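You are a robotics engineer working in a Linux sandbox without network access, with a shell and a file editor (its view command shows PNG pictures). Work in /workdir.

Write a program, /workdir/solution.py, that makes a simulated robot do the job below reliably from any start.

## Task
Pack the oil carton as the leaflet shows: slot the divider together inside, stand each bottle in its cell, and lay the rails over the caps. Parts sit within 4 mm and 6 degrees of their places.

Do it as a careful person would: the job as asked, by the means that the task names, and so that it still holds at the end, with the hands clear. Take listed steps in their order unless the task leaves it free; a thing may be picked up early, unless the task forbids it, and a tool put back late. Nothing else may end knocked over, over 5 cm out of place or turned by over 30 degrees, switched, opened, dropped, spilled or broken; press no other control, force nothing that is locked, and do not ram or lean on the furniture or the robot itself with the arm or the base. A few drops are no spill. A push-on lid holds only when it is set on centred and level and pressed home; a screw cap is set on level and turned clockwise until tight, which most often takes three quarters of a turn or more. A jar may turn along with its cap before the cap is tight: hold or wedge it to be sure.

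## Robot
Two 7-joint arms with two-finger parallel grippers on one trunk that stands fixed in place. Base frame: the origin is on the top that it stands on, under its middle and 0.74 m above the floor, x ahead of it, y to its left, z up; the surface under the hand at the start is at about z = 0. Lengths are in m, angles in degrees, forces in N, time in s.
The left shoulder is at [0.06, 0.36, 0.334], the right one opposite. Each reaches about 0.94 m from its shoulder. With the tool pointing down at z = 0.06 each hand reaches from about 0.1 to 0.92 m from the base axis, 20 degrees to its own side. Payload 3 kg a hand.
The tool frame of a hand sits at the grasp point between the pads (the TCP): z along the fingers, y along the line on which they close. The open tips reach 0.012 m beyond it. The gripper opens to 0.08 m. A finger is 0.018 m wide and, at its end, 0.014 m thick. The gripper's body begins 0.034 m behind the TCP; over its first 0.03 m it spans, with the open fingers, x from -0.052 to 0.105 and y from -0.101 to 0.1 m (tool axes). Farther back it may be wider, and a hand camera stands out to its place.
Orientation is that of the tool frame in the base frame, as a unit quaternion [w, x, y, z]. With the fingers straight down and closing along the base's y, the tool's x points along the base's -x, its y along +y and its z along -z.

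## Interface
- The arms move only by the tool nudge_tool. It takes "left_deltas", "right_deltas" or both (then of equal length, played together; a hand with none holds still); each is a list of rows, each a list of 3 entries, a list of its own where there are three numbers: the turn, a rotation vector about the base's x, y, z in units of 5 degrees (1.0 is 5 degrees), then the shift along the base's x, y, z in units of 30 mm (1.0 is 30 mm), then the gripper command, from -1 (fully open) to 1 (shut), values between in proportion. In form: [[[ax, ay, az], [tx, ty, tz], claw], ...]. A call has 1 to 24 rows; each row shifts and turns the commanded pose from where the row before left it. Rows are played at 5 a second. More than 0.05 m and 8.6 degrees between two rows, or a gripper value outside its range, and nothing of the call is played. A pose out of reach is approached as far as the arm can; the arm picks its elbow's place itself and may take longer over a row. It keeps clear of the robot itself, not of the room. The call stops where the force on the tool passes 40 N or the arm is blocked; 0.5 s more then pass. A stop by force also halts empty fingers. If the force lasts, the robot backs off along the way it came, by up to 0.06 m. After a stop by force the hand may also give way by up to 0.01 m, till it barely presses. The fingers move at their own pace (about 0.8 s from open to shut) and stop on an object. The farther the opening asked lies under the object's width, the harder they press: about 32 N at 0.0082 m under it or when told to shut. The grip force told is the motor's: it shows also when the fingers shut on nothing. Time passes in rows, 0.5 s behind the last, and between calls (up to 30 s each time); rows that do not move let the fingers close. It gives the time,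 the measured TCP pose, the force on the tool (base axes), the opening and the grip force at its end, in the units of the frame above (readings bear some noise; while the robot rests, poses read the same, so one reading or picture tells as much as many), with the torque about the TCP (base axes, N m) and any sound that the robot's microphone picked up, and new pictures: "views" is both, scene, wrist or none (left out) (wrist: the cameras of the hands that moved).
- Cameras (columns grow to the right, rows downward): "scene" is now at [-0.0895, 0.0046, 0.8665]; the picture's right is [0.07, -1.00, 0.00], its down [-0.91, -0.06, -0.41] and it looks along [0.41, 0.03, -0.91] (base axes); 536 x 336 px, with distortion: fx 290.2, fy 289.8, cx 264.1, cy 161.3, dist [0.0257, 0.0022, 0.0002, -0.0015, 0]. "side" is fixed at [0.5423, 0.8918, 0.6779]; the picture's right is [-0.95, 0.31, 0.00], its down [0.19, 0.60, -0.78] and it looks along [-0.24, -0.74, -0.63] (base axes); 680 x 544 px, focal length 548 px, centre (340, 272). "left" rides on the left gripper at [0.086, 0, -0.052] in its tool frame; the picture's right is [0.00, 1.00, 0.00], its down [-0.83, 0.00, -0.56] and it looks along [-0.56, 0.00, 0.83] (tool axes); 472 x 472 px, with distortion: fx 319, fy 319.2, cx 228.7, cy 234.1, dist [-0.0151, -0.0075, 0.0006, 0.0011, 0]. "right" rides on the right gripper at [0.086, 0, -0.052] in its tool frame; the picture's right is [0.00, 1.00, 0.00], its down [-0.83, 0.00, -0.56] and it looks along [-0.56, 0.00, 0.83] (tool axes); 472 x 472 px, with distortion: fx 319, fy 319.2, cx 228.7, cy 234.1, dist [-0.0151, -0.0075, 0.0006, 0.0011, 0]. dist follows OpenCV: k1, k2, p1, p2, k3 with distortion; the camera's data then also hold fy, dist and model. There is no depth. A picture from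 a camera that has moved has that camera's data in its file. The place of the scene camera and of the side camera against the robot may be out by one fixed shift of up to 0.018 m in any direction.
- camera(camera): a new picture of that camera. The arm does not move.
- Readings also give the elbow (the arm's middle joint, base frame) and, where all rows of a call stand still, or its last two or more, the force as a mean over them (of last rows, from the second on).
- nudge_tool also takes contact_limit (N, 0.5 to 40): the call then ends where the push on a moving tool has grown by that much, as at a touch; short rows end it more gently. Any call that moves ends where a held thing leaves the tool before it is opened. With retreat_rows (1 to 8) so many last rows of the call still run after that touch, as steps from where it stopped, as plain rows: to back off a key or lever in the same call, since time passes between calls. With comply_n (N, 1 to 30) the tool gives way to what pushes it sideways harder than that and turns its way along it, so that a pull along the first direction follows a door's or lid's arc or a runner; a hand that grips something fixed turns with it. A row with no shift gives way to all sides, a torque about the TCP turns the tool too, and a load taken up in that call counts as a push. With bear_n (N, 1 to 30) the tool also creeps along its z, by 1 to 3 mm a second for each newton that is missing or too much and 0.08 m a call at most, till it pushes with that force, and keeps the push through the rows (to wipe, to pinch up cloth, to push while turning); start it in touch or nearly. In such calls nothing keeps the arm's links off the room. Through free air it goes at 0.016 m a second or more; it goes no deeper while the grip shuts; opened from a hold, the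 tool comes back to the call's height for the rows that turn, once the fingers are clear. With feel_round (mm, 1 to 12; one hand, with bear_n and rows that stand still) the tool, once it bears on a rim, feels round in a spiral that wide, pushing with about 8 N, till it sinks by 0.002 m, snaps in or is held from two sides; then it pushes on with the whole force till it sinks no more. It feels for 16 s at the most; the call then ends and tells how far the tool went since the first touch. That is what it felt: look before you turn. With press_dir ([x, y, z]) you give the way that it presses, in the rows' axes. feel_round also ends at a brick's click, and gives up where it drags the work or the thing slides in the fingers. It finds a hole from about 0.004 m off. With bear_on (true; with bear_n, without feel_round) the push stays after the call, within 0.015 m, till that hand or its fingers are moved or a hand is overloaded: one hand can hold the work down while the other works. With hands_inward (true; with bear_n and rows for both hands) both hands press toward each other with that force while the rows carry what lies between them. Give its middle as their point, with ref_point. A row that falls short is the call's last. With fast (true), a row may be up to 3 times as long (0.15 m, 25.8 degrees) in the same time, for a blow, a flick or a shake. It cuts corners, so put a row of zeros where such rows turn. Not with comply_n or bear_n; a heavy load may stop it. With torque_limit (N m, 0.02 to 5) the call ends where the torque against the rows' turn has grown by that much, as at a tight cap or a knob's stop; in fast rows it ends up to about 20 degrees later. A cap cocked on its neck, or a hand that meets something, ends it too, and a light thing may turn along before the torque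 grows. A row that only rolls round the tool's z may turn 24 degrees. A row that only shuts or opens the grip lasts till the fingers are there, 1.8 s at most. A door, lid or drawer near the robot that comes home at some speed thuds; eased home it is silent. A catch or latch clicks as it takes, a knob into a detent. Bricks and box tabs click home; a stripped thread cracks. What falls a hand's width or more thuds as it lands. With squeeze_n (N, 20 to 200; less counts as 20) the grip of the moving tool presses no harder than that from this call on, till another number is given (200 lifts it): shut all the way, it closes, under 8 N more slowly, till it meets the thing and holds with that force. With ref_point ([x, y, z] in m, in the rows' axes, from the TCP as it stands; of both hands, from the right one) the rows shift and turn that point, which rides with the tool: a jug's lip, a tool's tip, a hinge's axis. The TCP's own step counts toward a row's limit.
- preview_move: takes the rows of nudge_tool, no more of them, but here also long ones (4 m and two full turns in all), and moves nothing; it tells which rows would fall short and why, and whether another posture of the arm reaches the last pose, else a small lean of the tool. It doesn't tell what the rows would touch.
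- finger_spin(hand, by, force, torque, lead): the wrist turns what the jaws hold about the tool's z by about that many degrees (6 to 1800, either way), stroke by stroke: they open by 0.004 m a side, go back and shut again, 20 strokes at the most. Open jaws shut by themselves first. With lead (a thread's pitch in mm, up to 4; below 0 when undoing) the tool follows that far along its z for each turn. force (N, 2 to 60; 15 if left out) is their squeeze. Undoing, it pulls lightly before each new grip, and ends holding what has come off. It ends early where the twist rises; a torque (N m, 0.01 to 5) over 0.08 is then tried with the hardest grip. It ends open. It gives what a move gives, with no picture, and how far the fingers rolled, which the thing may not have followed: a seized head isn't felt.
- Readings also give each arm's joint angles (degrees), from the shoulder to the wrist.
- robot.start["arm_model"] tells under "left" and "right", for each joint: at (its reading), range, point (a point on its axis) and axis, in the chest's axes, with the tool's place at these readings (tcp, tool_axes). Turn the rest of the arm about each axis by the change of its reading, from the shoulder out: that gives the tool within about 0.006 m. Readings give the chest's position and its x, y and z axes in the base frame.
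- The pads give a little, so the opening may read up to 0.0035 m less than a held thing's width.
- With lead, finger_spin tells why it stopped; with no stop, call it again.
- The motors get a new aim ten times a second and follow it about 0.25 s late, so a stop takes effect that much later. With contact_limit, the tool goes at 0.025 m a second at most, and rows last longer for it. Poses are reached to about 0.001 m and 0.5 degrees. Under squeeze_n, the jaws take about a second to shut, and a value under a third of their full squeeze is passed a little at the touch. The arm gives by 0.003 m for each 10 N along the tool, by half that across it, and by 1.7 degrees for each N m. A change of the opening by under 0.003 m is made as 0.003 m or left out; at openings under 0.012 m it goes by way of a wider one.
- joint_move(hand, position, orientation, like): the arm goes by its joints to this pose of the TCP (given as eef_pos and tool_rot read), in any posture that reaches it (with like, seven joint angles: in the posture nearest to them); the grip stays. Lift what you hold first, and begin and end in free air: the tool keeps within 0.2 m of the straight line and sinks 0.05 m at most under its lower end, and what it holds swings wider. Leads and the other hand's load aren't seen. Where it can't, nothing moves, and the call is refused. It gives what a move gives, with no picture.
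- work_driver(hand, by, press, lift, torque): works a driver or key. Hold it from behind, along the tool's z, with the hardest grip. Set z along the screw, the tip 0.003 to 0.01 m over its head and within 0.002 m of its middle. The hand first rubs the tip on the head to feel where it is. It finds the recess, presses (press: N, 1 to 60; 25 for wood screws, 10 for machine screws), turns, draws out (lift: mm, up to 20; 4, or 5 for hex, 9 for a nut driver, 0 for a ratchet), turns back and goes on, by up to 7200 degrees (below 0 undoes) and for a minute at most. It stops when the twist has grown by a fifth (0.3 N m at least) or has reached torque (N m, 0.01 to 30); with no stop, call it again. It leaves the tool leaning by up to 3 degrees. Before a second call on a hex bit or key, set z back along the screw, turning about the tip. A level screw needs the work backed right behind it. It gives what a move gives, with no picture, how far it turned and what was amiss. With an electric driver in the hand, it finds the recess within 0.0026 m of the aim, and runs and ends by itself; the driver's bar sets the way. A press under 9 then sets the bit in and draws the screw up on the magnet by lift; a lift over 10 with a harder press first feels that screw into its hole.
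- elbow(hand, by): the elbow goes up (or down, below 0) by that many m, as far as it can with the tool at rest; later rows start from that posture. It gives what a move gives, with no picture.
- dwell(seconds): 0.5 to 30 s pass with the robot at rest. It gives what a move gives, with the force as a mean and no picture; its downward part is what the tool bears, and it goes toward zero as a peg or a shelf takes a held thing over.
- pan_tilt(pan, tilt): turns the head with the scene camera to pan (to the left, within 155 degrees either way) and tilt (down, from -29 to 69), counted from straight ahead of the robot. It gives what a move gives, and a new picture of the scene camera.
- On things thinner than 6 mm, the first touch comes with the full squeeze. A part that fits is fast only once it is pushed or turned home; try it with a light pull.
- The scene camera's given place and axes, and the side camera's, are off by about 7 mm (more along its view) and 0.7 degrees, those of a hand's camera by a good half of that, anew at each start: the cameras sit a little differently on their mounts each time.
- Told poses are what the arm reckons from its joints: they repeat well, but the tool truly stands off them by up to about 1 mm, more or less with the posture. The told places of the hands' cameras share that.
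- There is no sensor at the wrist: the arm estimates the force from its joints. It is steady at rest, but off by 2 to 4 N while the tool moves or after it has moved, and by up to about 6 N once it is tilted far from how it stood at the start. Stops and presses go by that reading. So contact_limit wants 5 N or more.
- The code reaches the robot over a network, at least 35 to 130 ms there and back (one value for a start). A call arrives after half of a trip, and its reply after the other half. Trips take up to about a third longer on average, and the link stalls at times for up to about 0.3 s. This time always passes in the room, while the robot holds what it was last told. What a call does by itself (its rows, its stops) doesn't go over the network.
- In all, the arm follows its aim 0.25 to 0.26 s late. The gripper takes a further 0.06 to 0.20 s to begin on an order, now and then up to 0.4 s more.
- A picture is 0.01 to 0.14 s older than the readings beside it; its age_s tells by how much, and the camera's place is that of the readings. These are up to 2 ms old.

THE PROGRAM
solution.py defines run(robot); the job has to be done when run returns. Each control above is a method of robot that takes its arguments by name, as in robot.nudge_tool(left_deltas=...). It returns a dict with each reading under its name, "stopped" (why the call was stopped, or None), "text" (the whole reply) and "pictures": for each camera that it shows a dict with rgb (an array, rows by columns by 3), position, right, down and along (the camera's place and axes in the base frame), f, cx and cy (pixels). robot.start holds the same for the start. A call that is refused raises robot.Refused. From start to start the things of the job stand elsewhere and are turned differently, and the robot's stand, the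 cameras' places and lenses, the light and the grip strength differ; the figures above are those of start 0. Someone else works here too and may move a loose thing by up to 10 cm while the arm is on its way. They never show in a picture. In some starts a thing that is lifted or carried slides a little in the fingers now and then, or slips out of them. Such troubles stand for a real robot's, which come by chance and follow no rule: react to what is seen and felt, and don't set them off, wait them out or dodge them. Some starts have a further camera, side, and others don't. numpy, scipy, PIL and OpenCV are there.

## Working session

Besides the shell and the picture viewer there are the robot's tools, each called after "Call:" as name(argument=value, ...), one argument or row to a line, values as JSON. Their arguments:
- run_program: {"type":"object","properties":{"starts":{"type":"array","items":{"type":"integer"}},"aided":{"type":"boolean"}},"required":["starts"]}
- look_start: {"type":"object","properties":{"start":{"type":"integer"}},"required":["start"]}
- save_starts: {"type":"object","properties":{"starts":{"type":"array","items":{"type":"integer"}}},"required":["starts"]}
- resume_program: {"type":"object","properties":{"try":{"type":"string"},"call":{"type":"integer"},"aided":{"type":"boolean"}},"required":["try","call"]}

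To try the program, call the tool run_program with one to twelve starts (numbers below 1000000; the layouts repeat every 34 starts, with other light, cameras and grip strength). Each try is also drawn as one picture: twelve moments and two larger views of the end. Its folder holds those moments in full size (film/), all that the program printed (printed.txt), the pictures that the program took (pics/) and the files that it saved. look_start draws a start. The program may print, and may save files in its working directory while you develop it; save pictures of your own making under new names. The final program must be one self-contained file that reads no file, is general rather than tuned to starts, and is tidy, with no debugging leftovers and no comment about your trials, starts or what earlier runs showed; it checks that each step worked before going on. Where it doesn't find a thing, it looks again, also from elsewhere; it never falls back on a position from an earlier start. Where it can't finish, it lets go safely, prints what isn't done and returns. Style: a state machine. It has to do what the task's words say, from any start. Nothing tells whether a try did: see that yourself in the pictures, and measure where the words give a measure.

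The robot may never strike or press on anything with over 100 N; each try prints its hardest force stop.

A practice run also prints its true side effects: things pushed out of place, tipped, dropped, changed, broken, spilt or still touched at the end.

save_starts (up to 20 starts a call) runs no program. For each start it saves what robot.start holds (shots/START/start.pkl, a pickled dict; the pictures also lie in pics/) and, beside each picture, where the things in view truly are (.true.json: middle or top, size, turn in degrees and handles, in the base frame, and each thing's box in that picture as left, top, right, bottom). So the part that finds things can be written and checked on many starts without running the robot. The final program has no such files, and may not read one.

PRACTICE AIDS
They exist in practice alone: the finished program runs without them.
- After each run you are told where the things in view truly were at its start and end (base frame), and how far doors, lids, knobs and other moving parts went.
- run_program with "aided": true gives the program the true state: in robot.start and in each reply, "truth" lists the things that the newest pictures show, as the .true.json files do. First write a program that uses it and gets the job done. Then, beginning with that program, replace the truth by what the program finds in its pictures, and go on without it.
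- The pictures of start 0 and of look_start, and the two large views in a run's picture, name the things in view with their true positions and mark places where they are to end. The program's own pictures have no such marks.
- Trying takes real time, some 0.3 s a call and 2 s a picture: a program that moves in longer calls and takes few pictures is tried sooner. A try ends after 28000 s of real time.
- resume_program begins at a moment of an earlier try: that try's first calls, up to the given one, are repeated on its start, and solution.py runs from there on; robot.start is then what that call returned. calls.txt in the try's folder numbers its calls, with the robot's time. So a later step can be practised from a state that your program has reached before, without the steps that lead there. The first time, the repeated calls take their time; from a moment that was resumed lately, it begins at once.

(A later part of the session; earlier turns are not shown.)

```bash
cd /workdir && cat src/d_arm.py src/e_plan.py src/e_stray.py
```

```text
# ---------------------------------------------------------------- the arms

class Chain:
    """Kinematics of one arm, for many postures at once."""

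    EASY = np.array([0, 0, 0, 120, 0, 70, -45.0])
    STIFFNESS = np.array([0.3, 0.3, 1.0, 0.0, 0.5, 0.2, 0.02]) / 60 ** 2

    def __init__(self, start, hand):
        model = start["arm_model"][hand]
        chest = pose(start["chest position"], np.array(start["chest axes"]).T)
        self.at = np.array(model["at"])
        self.low, self.high = np.array(model["range"]).T
        self.points = apply(chest, model["point"])
        self.axes = unit(np.array(model["axis"])) @ chest[:3, :3].T
        self.tool = chest @ pose(model["tcp"], Rotation.from_matrix(np.array(model["tool_axes"]).T).as_matrix())
        self.shoulder = self.points[0]
        self.cross = np.cross(np.eye(3), self.axes[:, None])

    def forward(self, joints):
        """Tool poses, and a point on and the direction of every joint's axis."""
        angles = np.radians(np.atleast_2d(joints) - self.at)[..., None, None]
        turns = np.eye(3) + np.sin(angles) * self.cross + (1 - np.cos(angles)) * (self.cross @ self.cross)
        link = np.tile(np.eye(4), (len(turns), 1, 1))
        points, axes = np.zeros((2, len(turns), 7, 3))
        for i in range(7):
            points[:, i] = link[:, :3, :3] @ self.points[i] + link[:, :3, 3]
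            axes[:, i] = link[:, :3, :3] @ self.axes[i]
            link[:, :3, :3] = link[:, :3, :3] @ turns[:, i]
            link[:, :3, 3] = points[:, i] - link[:, :3, :3] @ self.points[i]
        return link @ self.tool, points, axes

    def overrun(self, joints, margin):
        return np.maximum(0, joints - self.high + margin) - np.maximum(0, self.low + margin - joints)

    def strain(self, joints):
        """Cost of a posture: far from the easy one, or near the joints' limits."""
        return (self.STIFFNESS * (joints - self.EASY) ** 2 + (self.overrun(joints, 15) / 10) ** 2).sum(-1)

    def solve(self, goals, seed=None, swing=0.0):
        """Postures for the goal poses, and whether they reach them. swing leans the elbow sideways."""
        wanted = self.EASY + (0, 0, swing, 0, 0, 0, 0)
        if seed is None:
            seed = np.tile(wanted, (len(goals), 1))
            wrist = goals[:, :3, 3] - 0.21 * goals[:, :3, 2] - self.shoulder
            bearing = -np.degrees(np.arctan2(wrist[:, 1], wrist[:, 0]))
            yaw = np.degrees(np.arctan2(-goals[:, 0, 1], goals[:, 1, 1]))
            seed[:, 0], seed[:, 6] = bearing - swing, wrap(yaw + bearing - wanted[6]) + wanted[6]
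        joints, miss = np.array(seed, float), np.zeros(len(goals))
        busy = np.arange(len(goals))
        for _ in range(40):
            q = joints[busy]
            tools, points, axes = self.forward(q)
            twist = Rotation.from_matrix(goals[busy, :3, :3] @ tools[:, :3, :3].swapaxes(1, 2)).as_rotvec()
            error = np.c_[goals[busy, :3, 3] - tools[:, :3, 3], 0.3 * twist]
            slopes = np.radians(np.concatenate([np.cross(axes, tools[:, None, :3, 3] - points), 0.3 * axes], 2))
            over = self.overrun(q, 12)
            weights = self.STIFFNESS + 0.02 * (over != 0) + 3e-4
            pull = 1e6 * slopes @ error[..., None] - (self.STIFFNESS * (q - wanted) + 0.02 * over)[..., None]
            step = np.linalg.solve(1e6 * slopes @ slopes.swapaxes(1, 2) + weights[..., None] * np.eye(7), pull)[..., 0]
            size = np.abs(step).max(1)
            joints[busy] += step * np.minimum(1, 15 / np.maximum(size, 1e-9))[:, None]
            miss[busy] = np.linalg.norm(error, axis=1)
            busy = busy[size > 0.1]
            if not len(busy):
                break
        return joints, (miss < 0.002) & ~self.overrun(joints, 2).any(1)

    def balls(self, joints):
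        """Tool poses, and balls (centres, radii) that cover the shoulder and the links."""
        tools, points, axes = self.forward(joints)
        shoulder, elbow, wrist = points[:, 1], points[:, 3], points[:, 4]
        forearm = wrist + axes[:, 4] * ((elbow - wrist) * axes[:, 4]).sum(1, keepdims=True)
        balls = [(shoulder + k * axes[:, 1], 0.068) for k in (-0.06, 0.06)]
        balls += [(shoulder + k * (points[:, 2] - shoulder), 0.065) for k in (0.3, 0.55, 0.8)]
        balls += [(elbow + k * axes[:, 3], 0.068) for k in (-0.045, 0.045)]
        balls += [(forearm + k * (wrist - forearm), 0.063) for k in (0.2, 0.4, 0.6, 0.8)]
        balls += [(wrist + k * axes[:, 5], 0.06) for k in (-0.06, 0.0, 0.06)]
        balls += [(tools[:, :3, 3] - k * tools[:, :3, 2], 0.05) for k in (0.15, 0.2, 0.25)]
        return tools, np.stack([centre for centre, _ in balls], 1), np.array([radius for _, radius in balls])


class Arm:
    """One arm with its gripper and camera."""

    def __init__(self, robot, name):
        self.robot, self.name = robot, name
        self.side = 1 if name == "left" else -1
        self.chain = Chain(robot.start, name)
        self.eye = Eye()
        self.camera_offsets = []
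        self.barred, self.bumps = [], []
        self.parked = self.chain.solve(tool_pose((0.27, self.side * 0.64, 0.42), self.side * 20)[None])[0][0]
        self.claw = -1.0
        self.load = None
        self.read(robot.start)

    def read(self, reply):
        w, x, y, z = reply[f"{self.name}_tool_rot"]
        self.tool = pose(reply[f"{self.name}_eef_pos"], Rotation.from_quat([x, y, z, w]).as_matrix())
        self.joints = np.array(reply[f"{self.name}_joint angles"])
        self.opening = reply[f"{self.name}_opening"]
        self.stopped = reply.get("stopped")

    def is_at(self, goal, within=0.004):
        return (np.linalg.norm(goal[:3, 3] - self.tool[:3, 3]) < within
                and np.linalg.norm(turn_vector(goal[:3, :3] @ self.tool[:3, :3].T)) < 2)

    def lost_load(self):
        return self.load is not None and not self.load.fits(self.opening)

    def load_hulls(self):
        return [] if self.load is None else [apply(self.tool, self.load.points())]

    def play(self, rows, **options):
        for first in range(0, len(rows), 24):
            self.read(self.robot.nudge_tool(**{f"{self.name}_deltas": rows[first:first + 24]}, **options))
            if self.stopped:
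                break

    def rows(self, goals, step):
        rows = []
        for start, goal in zip((self.tool,) + goals, goals):
            shift, twist = goal[:3, 3] - start[:3, 3], turn_vector(goal[:3, :3] @ start[:3, :3].T)
            count = int(max(np.linalg.norm(shift) / step, np.linalg.norm(twist) / 6)) + 1
            rows += [[(twist / count / 5).tolist(), (shift / count / 0.03).tolist(), self.claw]] * count
        return rows

    def can_slide(self, goal):
        """Tells whether the arm can go straight to the goal; if not, its present posture is barred."""
        reply = self.robot.preview_move(**{f"{self.name}_deltas": self.rows((goal,), 0.02)})
        if reply.get(f"{self.name} hand would fall short"):
            self.barred.append(self.joints)
            return False
        return True

    def slide(self, *goals, step=0.025, opening=None, **options):
        """Moves along straight lines through the goal poses; tells whether the last was reached."""
        if opening is not None:
            self.claw = 1 - 2 * opening / FULL_OPENING
        self.play(self.rows(goals, step), **options)
        return not self.stopped and self.is_at(goals[-1])

    def rise_to(self, z, opening=None):
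        return self.slide(shifted(self.tool, max(0.0, z - self.tool[2, 3]) * UP), opening=opening)

    def grip(self, opening, **options):
        self.claw = 1 - 2 * opening / FULL_OPENING
        self.play([[[0.0] * 3, [0.0] * 3, self.claw]] * 2, **options)

    def swing(self, joints):
        """Goes by the joints to a posture; tells whether its pose was reached."""
        goal = self.chain.forward(joints)[0][0]
        x, y, z, w = Rotation.from_matrix(goal[:3, :3]).as_quat().tolist()
        try:
            self.read(self.robot.joint_move(hand=self.name, position=goal[:3, 3].tolist(),
                                            orientation=[w, x, y, z], like=joints.tolist()))
        except self.robot.Refused:
            self.barred.append(joints)
            return False
        return self.is_at(goal, 0.008)

    def look(self):
        return logged(self, self._look())  #D
    def _look(self):  #D
        """A new picture. The camera's told pose is a second reading of the tool's; the two are averaged."""
        picture = self.robot.camera(camera=self.name)["pictures"][self.name]
        axes = Rotation.from_matrix(np.c_[picture["right"], picture["down"], picture["along"]]).as_matrix()
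        told = pose(picture["position"], axes) @ inverse(camera_mount(np.zeros(6)))
        self.camera_offsets.append(told[:3, 3] - self.tool[:3, 3])
        shift = self.camera_offsets[-1] - np.mean(self.camera_offsets, axis=0)
        twist = turn_vector(told[:3, :3] @ self.tool[:3, :3].T)
        self.tool = pose(self.tool[:3, 3] + shift / 2, turn(twist / 2) @ self.tool[:3, :3])
        return View(picture, self.eye, self.tool, self.opening)


# ---------------------------------------------------------------- keeping clear

@dataclass
class Block:
    """A box about the origin of a frame, or a cylinder round its z if rounded."""
    frame: np.ndarray
    size: tuple
    rounded: bool = False
    margin: float = 0.003

    def distance(self, points):
        x, y, z = np.abs(apply(inverse(self.frame), points)).T
        half = np.array(self.size) / 2
        gaps = np.stack([np.hypot(x, y) - half[0], z - half[2]] if self.rounded else [x - half[0], y - half[1], z - half[2]])
        return np.linalg.norm(np.maximum(gaps, 0), axis=0) + np.minimum(gaps.max(0), 0) - self.margin

    def depths(self, camera, rays):
        """How far the rays, given in the camera's axes, go until they meet the box; 2 m where they miss it."""
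        local = inverse(self.frame) @ camera
        ends = [(side * np.array(self.size) / 2 - local[:3, 3]) / (rays @ local[:3, :3].T + 1e-9) for side in (-1, 1)]
        near, far = np.minimum(*ends).max(-1), np.maximum(*ends).min(-1)
        return np.where((0 < near) & (near < far), near, 2)

    def bounds(self):
        reach = np.abs(self.frame[:3, :3]) @ self.size / 2
        return self.frame[:3, 3] - reach, self.frame[:3, 3] + reach


def standing(frame, size, at=(0, 0, 0), **options):
    """A block that stands on the point at of a frame."""
    return Block(frame @ pose(np.add(at, (0, 0, size[2] / 2))), size, **options)


def hand_points(opening):
    """Points on the gripper's body, camera and fingers, in the tool frame."""
    across = np.linspace(-0.1, 0.1, 15)
    return np.vstack([lattice((-0.021, 0, 0.021), across, (-0.034,)),
                      lattice((-0.023,), across, (-0.047, -0.06)),
                      lattice((-0.026, 0.026), across[::2], (-0.073, -0.105)),
                      lattice((-0.031, -0.042), (-0.018, -0.006, 0.006, 0.018), (-0.044,)),
                      lattice((-0.053,), (-0.018, -0.006, 0.006, 0.018), (-0.044, -0.056, -0.069, -0.082)),
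                      lattice((0.04, 0.055, 0.07, 0.085, 0.1), (-0.019, 0, 0.019), (-0.044,)),
                      lattice((0.113,), (-0.019, 0, 0.019), (-0.06, -0.08)),
                      *(hull for side in (-1, 1) for hull in finger_hulls(opening, side))])


def hand_blocks(tool):
    """Blocks that cover the gripper's body, its camera and its open fingers."""
    boxes = (((0, 0, -0.071), (0.052, 0.2, 0.074)), ((0.03, 0, -0.065), (0.166, 0.038, 0.042)),
             ((0, 0, -0.012), (0.026, 0.126, 0.045)))
    return [Block(tool @ pose(middle), size, margin=0.008) for middle, size in boxes]


FIXED_BLOCKS = [
    Block(pose((0.3, 0, -0.05)), (1.4, 2.4, 0.1), margin=-0.004),
    Block(pose((0.3, -0.96, 0.5)), (1.4, 0.2, 1.2)),
    Block(pose((-0.42, 0, 0.5)), (0.2, 2.4, 1.2)),
    standing(pose(), (0.1, 0.1, 0.05), rounded=True, margin=0.008),
    standing(pose((-0.018, 0, 0)), (0.165, 0.058, 0.083), margin=0.004),
    standing(pose((0, 0, 0.08), turn([0, -6.5, 0])), (0.036, 0.036, 0.85), rounded=True, margin=0.02),
] + [block for y in (-0.36, 0.36) for block in (
    standing(pose((0.06, y, 0)), (0.135, 0.135, 0.3), rounded=True, margin=0.012),
    standing(pose((0.02, y, 0)), (0.23, 0.19, 0.025), margin=0.005),
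    standing(pose((0.02, y, 0)), (0.22, 0.15, 0.1), margin=0.005))]

ROOMY = 0.03


def is_like(joints, posture):
    return (np.abs(joints - posture) < (8, 8, 8, 8, 12, 12, 25)).all(1)


class Space:
    """Tells how much room one arm has among the blocks and beside the other arm."""

    def __init__(self, arm, other_chain, other_joints, blocks):
        tools, centres, radii = other_chain.balls(other_joints)
        self.arm, self.blocks = arm, FIXED_BLOCKS + blocks + hand_blocks(tools[0])
        self.other = centres[0], radii + 0.025

    def room(self, joints, carried):
        """Smallest gap in each posture, up to ROOMY, with the given points fixed to the tool."""
        tools, centres, radii = self.arm.chain.balls(joints)
        hand = carried @ tools[:, :3, :3].swapaxes(1, 2) + tools[:, None, :3, 3]
        points = np.concatenate([hand, centres[:, 5:]], 1)
        sizes = np.r_[np.zeros(len(carried)), radii[5:]]
        low, high = points - sizes[:, None] - 0.05, points + sizes[:, None] + 0.05
        lowest, highest = low.min(1), high.max(1)
        gaps = np.full(points.shape[:2], ROOMY)
        for block in self.blocks:
            first, last = block.bounds()
            rows = np.flatnonzero(((lowest < last) & (highest > first)).all(1))
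            i, j = np.nonzero(((low[rows] < last) & (high[rows] > first)).all(2))
            gaps[rows[i], j] = np.minimum(gaps[rows[i], j], block.distance(points[rows[i], j]) - sizes[j])
        gaps = gaps.min(1)
        for centre, radius in zip(*self.other):
            rows = np.flatnonzero(((lowest < centre + radius) & (highest > centre - radius)).all(1))
            gaps[rows] = np.minimum(gaps[rows], (np.linalg.norm(points[rows] - centre, axis=2) - sizes).min(1) - radius)
        outer = np.r_[:len(carried), len(carried) + 6:len(sizes)]
        for k in (0, 1):
            own = np.linalg.norm(points[:, outer] - centres[:, k, None], axis=2) - sizes[outer] - radii[k]
            gaps = np.minimum(gaps, own.min(1))
        return gaps

    def is_clear(self, points):
        return all(block.distance(points.reshape(-1, 3)).min() > 0 for block in self.blocks)

    def cost(self, joints, carried):
        """Cost of postures; infinite where they would touch something or are like one that went wrong."""
        room = self.room(joints, carried)
        for posture in self.arm.barred + self.arm.bumps:
            room[is_like(joints, posture)] = 0
        return np.where(room > 0, self.arm.chain.strain(joints) + 3 * np.exp(-np.maximum(room, 0) / 0.005), np.inf)

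    def rate(self, stops, carried, swings=(0.0,)):
        """Costs of going through rows of poses, and the postures at the last of them."""
        best, postures = np.full(len(stops[0]), np.inf), np.zeros((len(stops[0]), 7))
        for swing in swings:
            total, joints = np.zeros(len(best)), None
            for goals, points in zip(stops, carried):
                alive = np.flatnonzero(np.isfinite(total))
                if not len(alive):
                    break
                solved, reached = self.arm.chain.solve(goals[alive], None if joints is None else joints[alive], swing)
                joints = np.zeros_like(postures)
                joints[alive] = solved
                total[alive[~reached]] = np.inf
                if reached.any():
                    total[alive[reached]] += self.cost(solved[reached], points)
            better = total < best
            best[better], postures[better] = total[better], joints[better]
        return best, postures

    def stations(self, goal, carried):
        """Postures with plenty of room, above and beside the present one, the goal and the middle between them."""
        seeds = np.repeat(np.linspace(self.arm.joints, goal, 3), 18, axis=0)
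        tools = self.arm.chain.forward(seeds)[0]
        out = tools[:, :2, 3] - self.arm.chain.shoulder[:2]
        easy = self.arm.chain.shoulder[:2] + unit(out) * np.clip(np.linalg.norm(out, axis=1, keepdims=True), 0.36, 0.55)
        easy[:, 0] = np.clip(easy[:, 0], 0.2, 0.48)
        tools[:, :2, 3] += np.tile([(0, 0), (0.12, 0), (-0.12, 0), (0, 0.12), (0, -0.12), (0, 0)], (9, 1))
        tools[5::6, :2, 3] = easy[5::6]
        tools[:, 2, 3] = np.maximum(tools[:, 2, 3] + 0.02, np.tile(np.repeat((0.0, 0.29, 0.39), 6), 3))
        joints, reached = self.arm.chain.solve(tools, seeds)
        return joints[reached & np.isfinite(self.cost(joints, carried)) & (self.room(joints, carried) > 0.012)]

    def leg_room(self, start, goal, carried):
        """Room along the straight way in joint space, less where joint_move would not take that way."""
        joints = np.linspace(start, goal, int(np.abs(goal - start).max() / 2.5) + 3)
        places = self.arm.chain.forward(joints)[0][:, :3, 3]
        way = unit(places[-1] - places[0])
        stray = np.linalg.norm(np.cross(places - places[0], way), axis=1).max()
        sink = places[[0, -1], 2].min() - places[:, 2].min()
        room = self.room(joints, carried)
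        for posture in self.arm.bumps:
            room[is_like(joints, posture)] = 0
        steps = np.arange(len(joints))
        allowed = np.minimum(0.008, np.minimum(room[0] + 0.001 * (steps - 2), room[-1] + 0.001 * (steps[::-1] - 2)))
        return min((room - allowed).min(), 0.18 - stray, 0.04 - sink)

    def route(self, goal, carried):
        """Postures to go through to the goal, or None where no way is clear."""
        if self.leg_room(self.arm.joints, goal, carried) >= 0:
            return [goal]
        nodes = np.vstack([self.arm.joints, goal, self.stations(goal, carried)])
        lengths = np.abs(nodes[:, None] - nodes).max(-1) + 25
        clear = set()
        for _ in range(250):
            distances, before = dijkstra(lengths, indices=1, return_predecessors=True)
            if np.isinf(distances[0]):
                break
            way = [0]
            while way[-1] != 1:
                way.append(before[way[-1]])
            for leg in zip(way, way[1:]):
                if leg not in clear and self.leg_room(*nodes[list(leg)], carried) < 0:
                    lengths[leg] = lengths[leg[::-1]] = np.inf
                    break
                clear.add(leg)
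            else:
                return list(nodes[way[1:]])
        return None


# ---------------------------------------------------------------- finding a strip that has come to lie anyhow

class EdgeMap:
    """The edges in a view, and which of them the known blocks hide or account for."""

    def __init__(self, view, blocks):
        self.view, self.camera = view, view.camera
        rows, columns = np.indices(view.raw.shape[:2], np.float32)[:, ::2, ::2]
        rays = unit(np.dstack([(np.dstack([columns, rows]) - view.centre) / view.focal, np.ones_like(rows)]))
        depths = np.array([block.depths(self.camera, rays) for block in blocks])
        known = cv2.morphologyEx(np.uint8(depths.argmin(0)), cv2.MORPH_GRADIENT, np.ones((3, 3))) > 0
        depth, self.novel = (cv2.resize(np.float32(image), view.raw.shape[1::-1], interpolation=cv2.INTER_NEAREST) * view.free
                             for image in (depths.min(0), 1 - 0.7 * known))
        slopes = np.stack(np.gradient(np.log(view.colours(0.9) + 0.2), axis=(1, 0)))
        tensor = np.dstack([(slopes[i] * slopes[j]).mean(-1) for i, j in ((0, 0), (0, 1), (1, 1))])
        self.layers = {blur: np.dstack([cv2.GaussianBlur(tensor, (0, 0), blur), depth, self.novel, view.brown()])
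                       for blur in (SHARP, SOFT)}

    def read(self, points, tangents, blur):
        """At the points: the edge strength across and along the tangents, and whether they show, are novel and are brown."""
        pixels = self.view.project(points, self.camera)
        u, v = np.moveaxis(unit(self.view.project(points + 0.001 * tangents, self.camera) - pixels), -1, 0)
        xx, xy, yy, depth, novel, brown = np.moveaxis(sample(self.layers[blur], pixels), -1, 0)
        along = u * u * xx + 2 * u * v * xy + v * v * yy
        across, along = (np.sqrt(np.maximum(energy, 0)) for energy in (xx + yy - along, along))
        shown = np.linalg.norm(points - self.camera[:3, 3], axis=-1) < depth + 0.004
        return across / (across + 0.02), along / (along + 0.02), shown, novel, brown

    def edge_evidence(self, points, tangents, blur):
        across, along, shown, novel, _ = self.read(points, tangents, blur)
        evidence = across - 0.4 * along - 0.3
        return shown * np.minimum(evidence, novel * evidence)

    def straight_edges(self):
        """Rays through the two ends of each novel straight edge in the picture."""
        for tint, scale in itertools.product(((0.33, 0.33, 0.33), (0, 0, 1)), (0.6, 0.3)):
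            grey = np.uint8(np.clip(100 * np.log(self.view.colours() @ np.float32(tint) + 0.2) + 160, 0, 255))
            lines = cv2.createLineSegmentDetector(scale=scale, quant=1.0).detect(grey)[0]
            for ends in () if lines is None else lines.reshape(-1, 2, 2):
                if np.linalg.norm(ends[1] - ends[0]) > 22 and sample(self.novel, np.linspace(*ends, 12)).mean() > 0.6:
                    yield np.c_[(ends - self.view.centre) / self.view.focal, (1, 1)] @ self.camera[:3, :3].T


SHARP, SOFT = 0.6, 2


def stray_lines(maps, centre, reach, most):
    """Straight edges in space within reach of the centre, as (point, direction); the clearest first."""
    heights, found = lattice(*[np.arange(0.002, 0.14, 0.004)] * 2), []
    for source in maps:
        eye = source.camera[:3, 3]
        for rays in source.straight_edges():
            a, b = (eye + (z[:, None] - eye[2]) / ray[2] * ray for z, ray in zip(heights.T, rays))
            length, off = np.linalg.norm(b - a, axis=1), np.linalg.norm((a + b)[:, :2] / 2 - centre[:2], axis=1)
            fitting = (length > 0.025) & (length < 0.22) & (np.abs(b - a)[:, 2] < 0.7 * length) & (off < reach)
            if fitting.any():
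                a, b, length = a[fitting, None], b[fitting, None], length[fitting]
                points = a + np.linspace(0, 1, 8)[:, None] * (b - a)
                scores = sum(edges.edge_evidence(points, unit(b - a), SHARP).mean(1) for edges in maps)
                i = scores.argmax()
                found.append((scores[i] * np.sqrt(min(length[i], 0.1)), (a + b)[i, 0] / 2, unit(b - a)[i, 0]))
    lines = []
    for _, point, direction in sorted(found, key=lambda item: -item[0]):
        if not any(abs(direction @ d) > 0.998 and np.linalg.norm(np.cross(point - p, d)) < 0.004 for p, d in lines):
            lines.append((point, direction))
    return lines[:most]


def plate_scores(maps, kind, frames, blur, spacing=0.007):
    """Evidence for a strip at each of the frames: edges along its outline and its slots, and an even face between."""
    half = STRIP_LENGTH[kind] / 2
    corners = np.array([(half, 0, 0), (half, 0, STRIP_HEIGHT), (-half, 0, STRIP_HEIGHT), (-half, 0, 0)])
    lines = list(zip(corners, np.roll(corners, -1, 0))) + [((x, 0, z), (x, 0, STRIP_HEIGHT / 2)) for x, z in SLOTS[kind]]
    points, tangents = segments(lines, spacing, 0.004)
    face = lattice(np.linspace(0.007 - half, half - 0.007, round(half / spacing)), (0,), (0.008, 0.023, 0.039, 0.054))
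    face = face[np.all([np.abs(face[:, 0] - x) > 0.006 for x, _ in SLOTS[kind]], axis=0)]
    axes, origins = frames[:, :3, :3].swapaxes(1, 2), frames[:, None, :3, 3]
    total = 0
    for edges in maps:
        total += edges.edge_evidence(points @ axes + origins, tangents @ axes, blur).sum(1)
        across, along, shown, _, brown = edges.read(face @ axes + origins, axes[:, :1], SHARP)
        facing = np.abs((unit(edges.camera[:3, 3] - origins[:, 0]) * axes[:, 1]).sum(1))
        even = np.minimum(0.1, 0.45 - np.maximum(across, along)) - 0.3 * np.abs(brown - (kind == "long"))
        total += (even * shown).sum(1) * np.clip(3 * facing - 0.5, 0, 1)
    sunk = np.maximum(0, -0.002 - (corners @ axes + origins)[..., 2].min(1))
    return total * spacing / (4 * half + 2 * STRIP_HEIGHT) / len(maps) - 10 * sunk


def refine_plate(maps, kind, frame):
    """Shifts and turns a strip's frame to where the evidence is best; gives that frame and the evidence."""
    moves = np.vstack([np.zeros(6), np.random.default_rng(0).normal(size=(150, 6))]) * (1, 1, 1, 1500, 600, 600)
    middle = pose(STRIP_HEIGHT / 2 * UP)
    for size in np.geomspace(0.003, 0.0003, 12):
        steps = np.tile(np.eye(4), (len(moves), 1, 1))
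        steps[:, :3, :3], steps[:, :3, 3] = turn(size * moves[:, 3:]), size * moves[:, :3]
        frames = frame @ middle @ steps @ inverse(middle)
        scores = plate_scores(maps, kind, frames, SOFT if size > 0.0015 else SHARP)
        frame = frames[scores.argmax()]
    return frame, scores.max()


def find_stray(maps, kind, centre, reach):
    """The frame of a strip that lies or leans within reach of the centre, and the evidence for it."""
    half, found = STRIP_LENGTH[kind] / 2, []
    placings = np.array([pose(axes=turn([roll, 0, 0])) @ pose((along, 0, -STRIP_HEIGHT))
                         for roll in range(-120, 121, 6) for along in np.arange(0.01 - half, half - 0.01, 0.006)])
    for point, direction in stray_lines(maps, centre, reach, 60):
        side = unit(np.cross(UP, direction))
        frames = pose(point, np.c_[direction, side, np.cross(direction, side)]) @ placings
        scores = plate_scores(maps, kind, frames, SOFT, 0.016)
        found.append((scores.max(), frames[scores.argmax()]))
    over = pose(STRIP_HEIGHT * UP, turn([180, 0, 0]))
    found = [refine_plate(maps, kind, frame @ flip)
             for _, frame in sorted(found, key=lambda item: -item[0])[:6] for flip in (np.eye(4), over)]
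    keep('strays', found)  #D
    return max(found, key=lambda item: item[1] + 0.01 * item[0][2, 2], default=(None, 0))
```

```bash
cd /workdir && sed -n 1,290p src/f_scene.py
```

```text
# ---------------------------------------------------------------- what is known of the table

@dataclass(eq=False)
class Slot:
    """A place in the carton, given in the carton's frame."""
    kind: str
    frame: np.ndarray
    filled: bool = False
    tries: int = 0


@dataclass(eq=False)
class Part:
    """A part that is not packed yet. Its frame lies under its middle, x along its length.

    slot is given for a part that sits badly in that slot. A strip is astray if it lies or leans anyhow.
    """
    kind: str
    frame: np.ndarray
    rack_index: int = None
    slot: Slot = None
    failures: int = 0
    set_aside: bool = False
    astray: bool = False

    @property
    def fallen(self):
        return self.astray or not is_upright(self.frame)

    def middle(self):
        return apply(self.frame, part_size(self.kind)[2] / 2 * UP)


def leaflet_slots():
    """The places of all parts, in the leaflet's order."""
    def slot(kind, x, y, z=CARTON_FLOOR, yaw=0):
        return Slot(kind, spot_pose((x * CELL_PITCH, y * CELL_PITCH, yaw), z))
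    rail_z = CARTON_FLOOR + BOTTLE_HEIGHT + RAIL_WALL - RAIL[2]
    return ([slot("long", 0, y) for y in (-0.5, 0.5)]
            + [slot("short", x, 0, yaw=90) for x in (0, -1, 1)]
            + [slot("blue", x, y) for x in (-1.5, 1.5) for y in (-1, 1)]
            + [slot("green", x, y) for x in (-0.5, 0.5) for y in (-1, 1)]
            + [slot("orange", x, 0) for x in (-1.5, -0.5, 0.5, 1.5)]
            + [slot("rail", 0, y, rail_z) for y in (0, -1, 1)])


def part_size(kind):
    if kind in COLOURS:
        return np.array([2 * BOTTLE_RADIUS, 2 * BOTTLE_RADIUS, BOTTLE_HEIGHT])
    return RAIL if kind == "rail" else np.array([STRIP_LENGTH[kind], STRIP_THICKNESS, STRIP_HEIGHT])


def part_blocks(kind, frame):
    if kind in COLOURS:
        return [standing(frame, (2 * radius, 2 * radius, height), rounded=True, margin=0.004)
                for radius, height in ((BOTTLE_RADIUS, BOTTLE_SHOULDER + 0.007), (CAP_RADIUS, BOTTLE_HEIGHT))]
    return [standing(frame, part_size(kind), margin=0.002)]


def part_points(kind):
    if kind in COLOURS:
        return bottle_hull()[::2]
    length, width, height = part_size(kind)
    return lattice(np.linspace(-length / 2, length / 2, 9), (-width / 2, width / 2), (0, height))


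def part_hull(kind, frame):
    return apply(frame, part_points(kind))


class Scene:
    def __init__(self):
        self.carton = self.rack = self.leaflet = None
        self.wall = NEAREST_WALL
        self.racked = list(range(len(RACK_ORDER)))
        self.loose = []
        self.slots = leaflet_slots()

    def frame_of(self, slot):
        return spot_pose(self.carton) @ slot.frame

    def move_carton(self, spot):
        """Takes the carton's new spot; it looks the same after half a turn, so its ends are kept."""
        yaw = spot[2] if self.carton is None else self.carton[2] + wrap(spot[2] - self.carton[2], 180)
        self.carton = np.r_[spot[:2], yaw]

    def carton_hull(self):
        return apply(spot_pose(self.carton), box_corners(CARTON))

    def in_carton(self, frame):
        return (np.abs((inverse(spot_pose(self.carton)) @ frame)[:2, 3]) < CARTON[:2] / 2).all()

    def in_rack(self, frame):
        return self.rack is not None and (np.abs((inverse(spot_pose(self.rack)) @ frame)[:2, 3]) < RACK[:2] / 2).all()

    def cell_at(self, frame):
        """The bottle's slot in which the frame lies, or None."""
        return next((slot for slot in self.slots if slot.kind in COLOURS
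                     and np.linalg.norm((self.frame_of(slot) - frame)[:2, 3]) < 0.012), None)

    def next_slot(self):
        return next((slot for slot in self.slots if not slot.filled), None)

    def misses(self, kind):
        """Tells whether fewer parts of the kind are known than their empty slots need."""
        return sum(part.kind == kind for part in self.loose) < len(self.empty(kind))

    def empty(self, kind):
        return [slot for slot in self.slots if slot.kind == kind and not slot.filled]

    def packed(self, kinds):
        return [slot for slot in self.slots if slot.filled and slot.kind in kinds]

    def top_layer(self):
        """The packed rails, and the packed bottles that have no rail over them."""
        rails = self.packed(("rail",))
        bare = [slot for slot in self.packed(COLOURS) if all(rail.frame[1, 3] != slot.frame[1, 3] for rail in rails)]
        return [Part(slot.kind, self.frame_of(slot), slot=slot) for slot in rails + bare]

    def packed_hulls(self):
        """Hulls of the packed parts that stand out over the carton's rim."""
        cap = np.vstack([ring(CAP_RADIUS, BOTTLE_HEIGHT), ring(CAP_RADIUS, CARTON[2] - CARTON_FLOOR)])
        return ([apply(self.frame_of(slot), cap) for slot in self.packed(COLOURS)]
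                + [part_hull("rail", self.frame_of(slot)) for slot in self.packed(("rail",))])

    def take(self, part):
        self.loose.remove(part)
        self.racked = [i for i in self.racked if i != part.rack_index]

    def settle(self, part):
        """Counts a part that lies in its slot as packed."""
        self.take(part)
        part.slot.filled = True

    def leave(self, part):
        self.loose.append(part)
        if part.rack_index is not None:
            self.racked.append(part.rack_index)

    def blocks(self, without=None):
        blocks = [standing(pose((self.wall + 0.1, 0, 0)), (0.2, 2.4, 1.2), margin=0.015)]
        if self.leaflet is None:
            blocks += [standing(pose((0.35, 0, 0)), (0.7, 1.8, 0.1)), standing(pose((0.66, 0, 0)), (0.2, 1.8, 0.27))]
        else:
            blocks += [standing(leaflet_frame(self.leaflet), (LEAFLET[0], width, depth), (LEAFLET[0] / 2, 0, -depth), margin=0.007)
                       for width, depth in ((LEAFLET[1], 0.01), (LEAFLET[1] - 0.06, 0.12))]
        if self.carton is not None:
            frame, (length, width, height) = spot_pose(self.carton), CARTON
            for side in (-1, 1):
                blocks += [standing(frame, (0.012, width, height), (side * (length / 2 - 0.006), 0, 0)),
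                           standing(frame, (length, 0.012, height), (0, side * (width / 2 - 0.006), 0))]
        if self.rack is not None:
            blocks.append(standing(spot_pose(self.rack), RACK))
        for part in self.loose:
            if part is not without:
                blocks += part_blocks(part.kind, part.frame)
        for slot in self.slots:
            if slot.filled:
                blocks += part_blocks(slot.kind, self.frame_of(slot))
        return blocks

    def sights(self):
        """The known things as boxes of their true size, for telling what they hide in a picture."""
        frame, (length, width, height) = spot_pose(self.carton), CARTON
        blocks = FIXED_BLOCKS + [standing(spot_pose(self.rack), RACK * (1, 1, 0.2))]
        for side in (-1, 1):
            blocks += [standing(spot_pose(self.rack), RACK * (0.1, 1, 1), (side * RACK_BARS, 0, 0)),
                       standing(frame, (0.009, width, height), (side * (length - 0.009) / 2, 0, 0)),
                       standing(frame, (length, CARTON_WALL, height), (0, side * (width - CARTON_WALL) / 2, 0))]
        parts = [part for part in self.loose if not part.astray]
        parts += [Part(slot.kind, self.frame_of(slot)) for slot in self.slots if slot.filled]
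        return blocks + [block for part in parts for block in part_blocks(part.kind, part.frame)]

    def edge_maps(self, views):
        leaflet = apply(leaflet_frame(self.leaflet), lattice((0, 1), (-0.5, 0.5), (0,)) * (*LEAFLET, 0))
        return [EdgeMap(view.without([leaflet]), self.sights()) for view in views]

    def free_frames(self, part):
        """Frames on the table at which the part would lie well clear of everything, the roomiest first."""
        blocks = FIXED_BLOCKS[1:] + self.blocks(part) + [standing(spot_pose(self.carton), CARTON)]
        yaws = (0,) if part.kind in COLOURS else range(0, 180, 30)
        leftmost = max([NARROWEST_TABLE - 0.1, self.carton[1], self.rack[1]] + [other.frame[1, 3] for other in self.loose])
        frames = np.array([spot_pose(spot) for spot in lattice(np.arange(0.2, 0.56, 0.025), np.arange(-0.6, leftmost, 0.025), yaws)])
        points = part_points(part.kind)[::2] @ frames[:, :3, :3].swapaxes(1, 2) + frames[:, None, :3, 3]
        gaps = np.min([block.distance(points.reshape(-1, 3)).reshape(len(frames), -1).min(1) for block in blocks], axis=0)
        return [frames[i] for i in np.argsort(-gaps) if gaps[i] > 0.025]


# ---------------------------------------------------------------- choosing grips

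@dataclass
class Hold:
    """A pose of the tool in a part's frame. The penalty is added to the cost when the part is to go into the carton."""
    frame: np.ndarray
    cost: float
    penalty: float = 0.0


class Grip(Enum):
    PROPER = auto()     # as the part goes into the carton
    ACROSS = auto()     # across the whole width of a fallen part
    PRESS = auto()      # closed fingertips on top of a fallen part


@dataclass
class Handling:
    """How one kind of part is handled."""
    kind: str
    holds: list
    turns: tuple        # yaws under which the part looks the same
    drops: tuple        # heights over its seat at which it may be let go
    hover: float        # height of its foot while it is carried
    opening: float      # opening to take it
    release: float      # opening to let it go
    width: tuple        # range of the opening while it is held
    engaged: float      # height over its seat under which it finds its own way down
    clasp: float = 0.0  # opening asked while it is held
    squeeze: float = 200
    sink: float = 0.0   # how far beyond the hold the fingertips feel for what the part lies on
    rolls: tuple = (0,)  # turns about its top edge that the closing fingers may give a strip
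    grip: Grip = Grip.PROPER

    def frames(self):
        return [hold.frame for hold in self.holds]


def handling(kind):
    if kind in COLOURS:
        tilts = ((10, 0), (0, 0.1), (20, 0.6), (30, 2), (45, 5), (60, 7), (75, 9), (90, 11),
                 (-12, 2), (-25, 5), (-40, 7), (-50, 8), (-60, 10), (-75, 11), (-90, 11))
        holds = [Hold(tool_pose((0, 0, 0.087), 0, tilt), cost) for tilt, cost in tilts]
        return Handling(kind, holds, tuple(range(0, 360, 15)), (0.0008,), 0.118, 0.042, 0.031, (0.015, 0.025), 0.02)
    if kind == "rail":
        tilts = ((10, 0), (0, 0.3), (20, 0.8), (28, 1.8), (34, 3), (-12, 3), (45, 7))
        places = ((0.015, 0), (0.0, 1), (0.035, 2), (0.055, 8), (0.075, 10), (-0.02, 10), (-0.05, 12), (-0.075, 14))
        holds = [Hold(tool_pose((-along, 0, RAIL[2] - 0.0008), 0, tilt), cost + 40 * abs(along - 0.015), penalty)
                 for tilt, cost in tilts for along, penalty in places if tilt < 40 or along < -0.04]
        return Handling(kind, holds, (0, 180), (0.0008,), 0.16, 0.042, 0.039, (0.0278, 0.034), 0.005, 0.0265, 20)
    tilts = ((15, 0), (8, 0.6), (0, 1.2), (24, 1.5), (33, 3))
    holds = [Hold(tool_pose((0, 0, STRIP_HEIGHT - depth), 0, tilt), cost + extra)
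             for tilt, cost in tilts for depth, extra in ((0.009, 0), (0.003, 0.8), (0.0, 1.4)) if tilt < 30 or depth < 0.005]
    return Handling(kind, holds, (0, 180), (0.001, 0.005, 0.01), 0.118, 0.022, 0.014, (0.0008, 0.005), 0.03)


def righting(kind):
    """The proper holds of a strip, also off its middle, for one that leans and is righted by the closing fingers."""
    how = handling(kind)
    holds = [Hold(shifted(hold.frame, (along, 0, 0)), hold.cost + 60 * abs(along))
             for hold in how.holds for along in (0, -0.03, 0.03, -0.06, 0.06)]
    return replace(how, holds=holds, rolls=(0, -14, 14, -28, 28))


def across(kind):
    """Holds round a fallen bottle's body, or lightly on the two long edges of a fallen strip, near its ends."""
    how = replace(handling(kind), grip=Grip.ACROSS)
    if kind in COLOURS:
        holds = [Hold(tool_pose((0, 0, z), 0, side * tilt) @ pose((0, 0, -0.005)), 100 * abs(z - 0.035))
                 for z in (0.012, 0.03, 0.047) for side in (-1, 1) for tilt in (50, 70, 90, 110, 130)]
        return replace(how, holds=holds, opening=0.056, release=0.052, width=(0.035, 0.043))
    face = pose(STRIP_HEIGHT / 2 * UP, turn([90, 0, 0]))
    ends = {"long": (0.072, 0.09), "short": (0.06,)}[kind]
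    holds = [Hold(face @ tip_pose((side * along, 0, 0.003), yaw, tilt), abs(tilt) / 10 + 30 * along)
             for along, side, yaw, tilt in lattice(ends, (-1, 1), (0, 180), range(-45, 46, 15))]
    return replace(how, holds=holds, opening=0.076, release=0.076, width=(0.058, 0.064), clasp=0.06, squeeze=20, sink=0.009)


def pressing(part):
    """Holds in which the closed fingertips stand on a lying part."""
    if part.kind in COLOURS:
        axis, places = part.frame[:3, 2], apply(part.frame, [0.03 * UP]) + BOTTLE_RADIUS * UP
    else:
        axis, places = part.frame[:3, 0], part.middle() + np.outer((-0.44, -0.3, 0, 0.3, 0.44), STRIP_LENGTH[part.kind] * part.frame[:3, 0])
    holds = [Hold(inverse(part.frame) @ tip_pose(place + 0.004 * UP, heading(axis) + yaw, tilt), abs(tilt) / 10)
             for place in places for yaw, tilt in lattice((0, 90, 180, 270), range(-60, 61, 15))]
    return replace(handling(part.kind), holds=holds, turns=(0,), drops=(0,), opening=0, release=0, sink=0.012, grip=Grip.PRESS)


@dataclass
class Option:
    """A way to stand over a part or a place: the part's frame, the hold, and the posture after the shift lift."""
    cost: float
    frame: np.ndarray
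    hold: int
    opening: float
    joints: np.ndarray
    drop: float
    lift: np.ndarray
```

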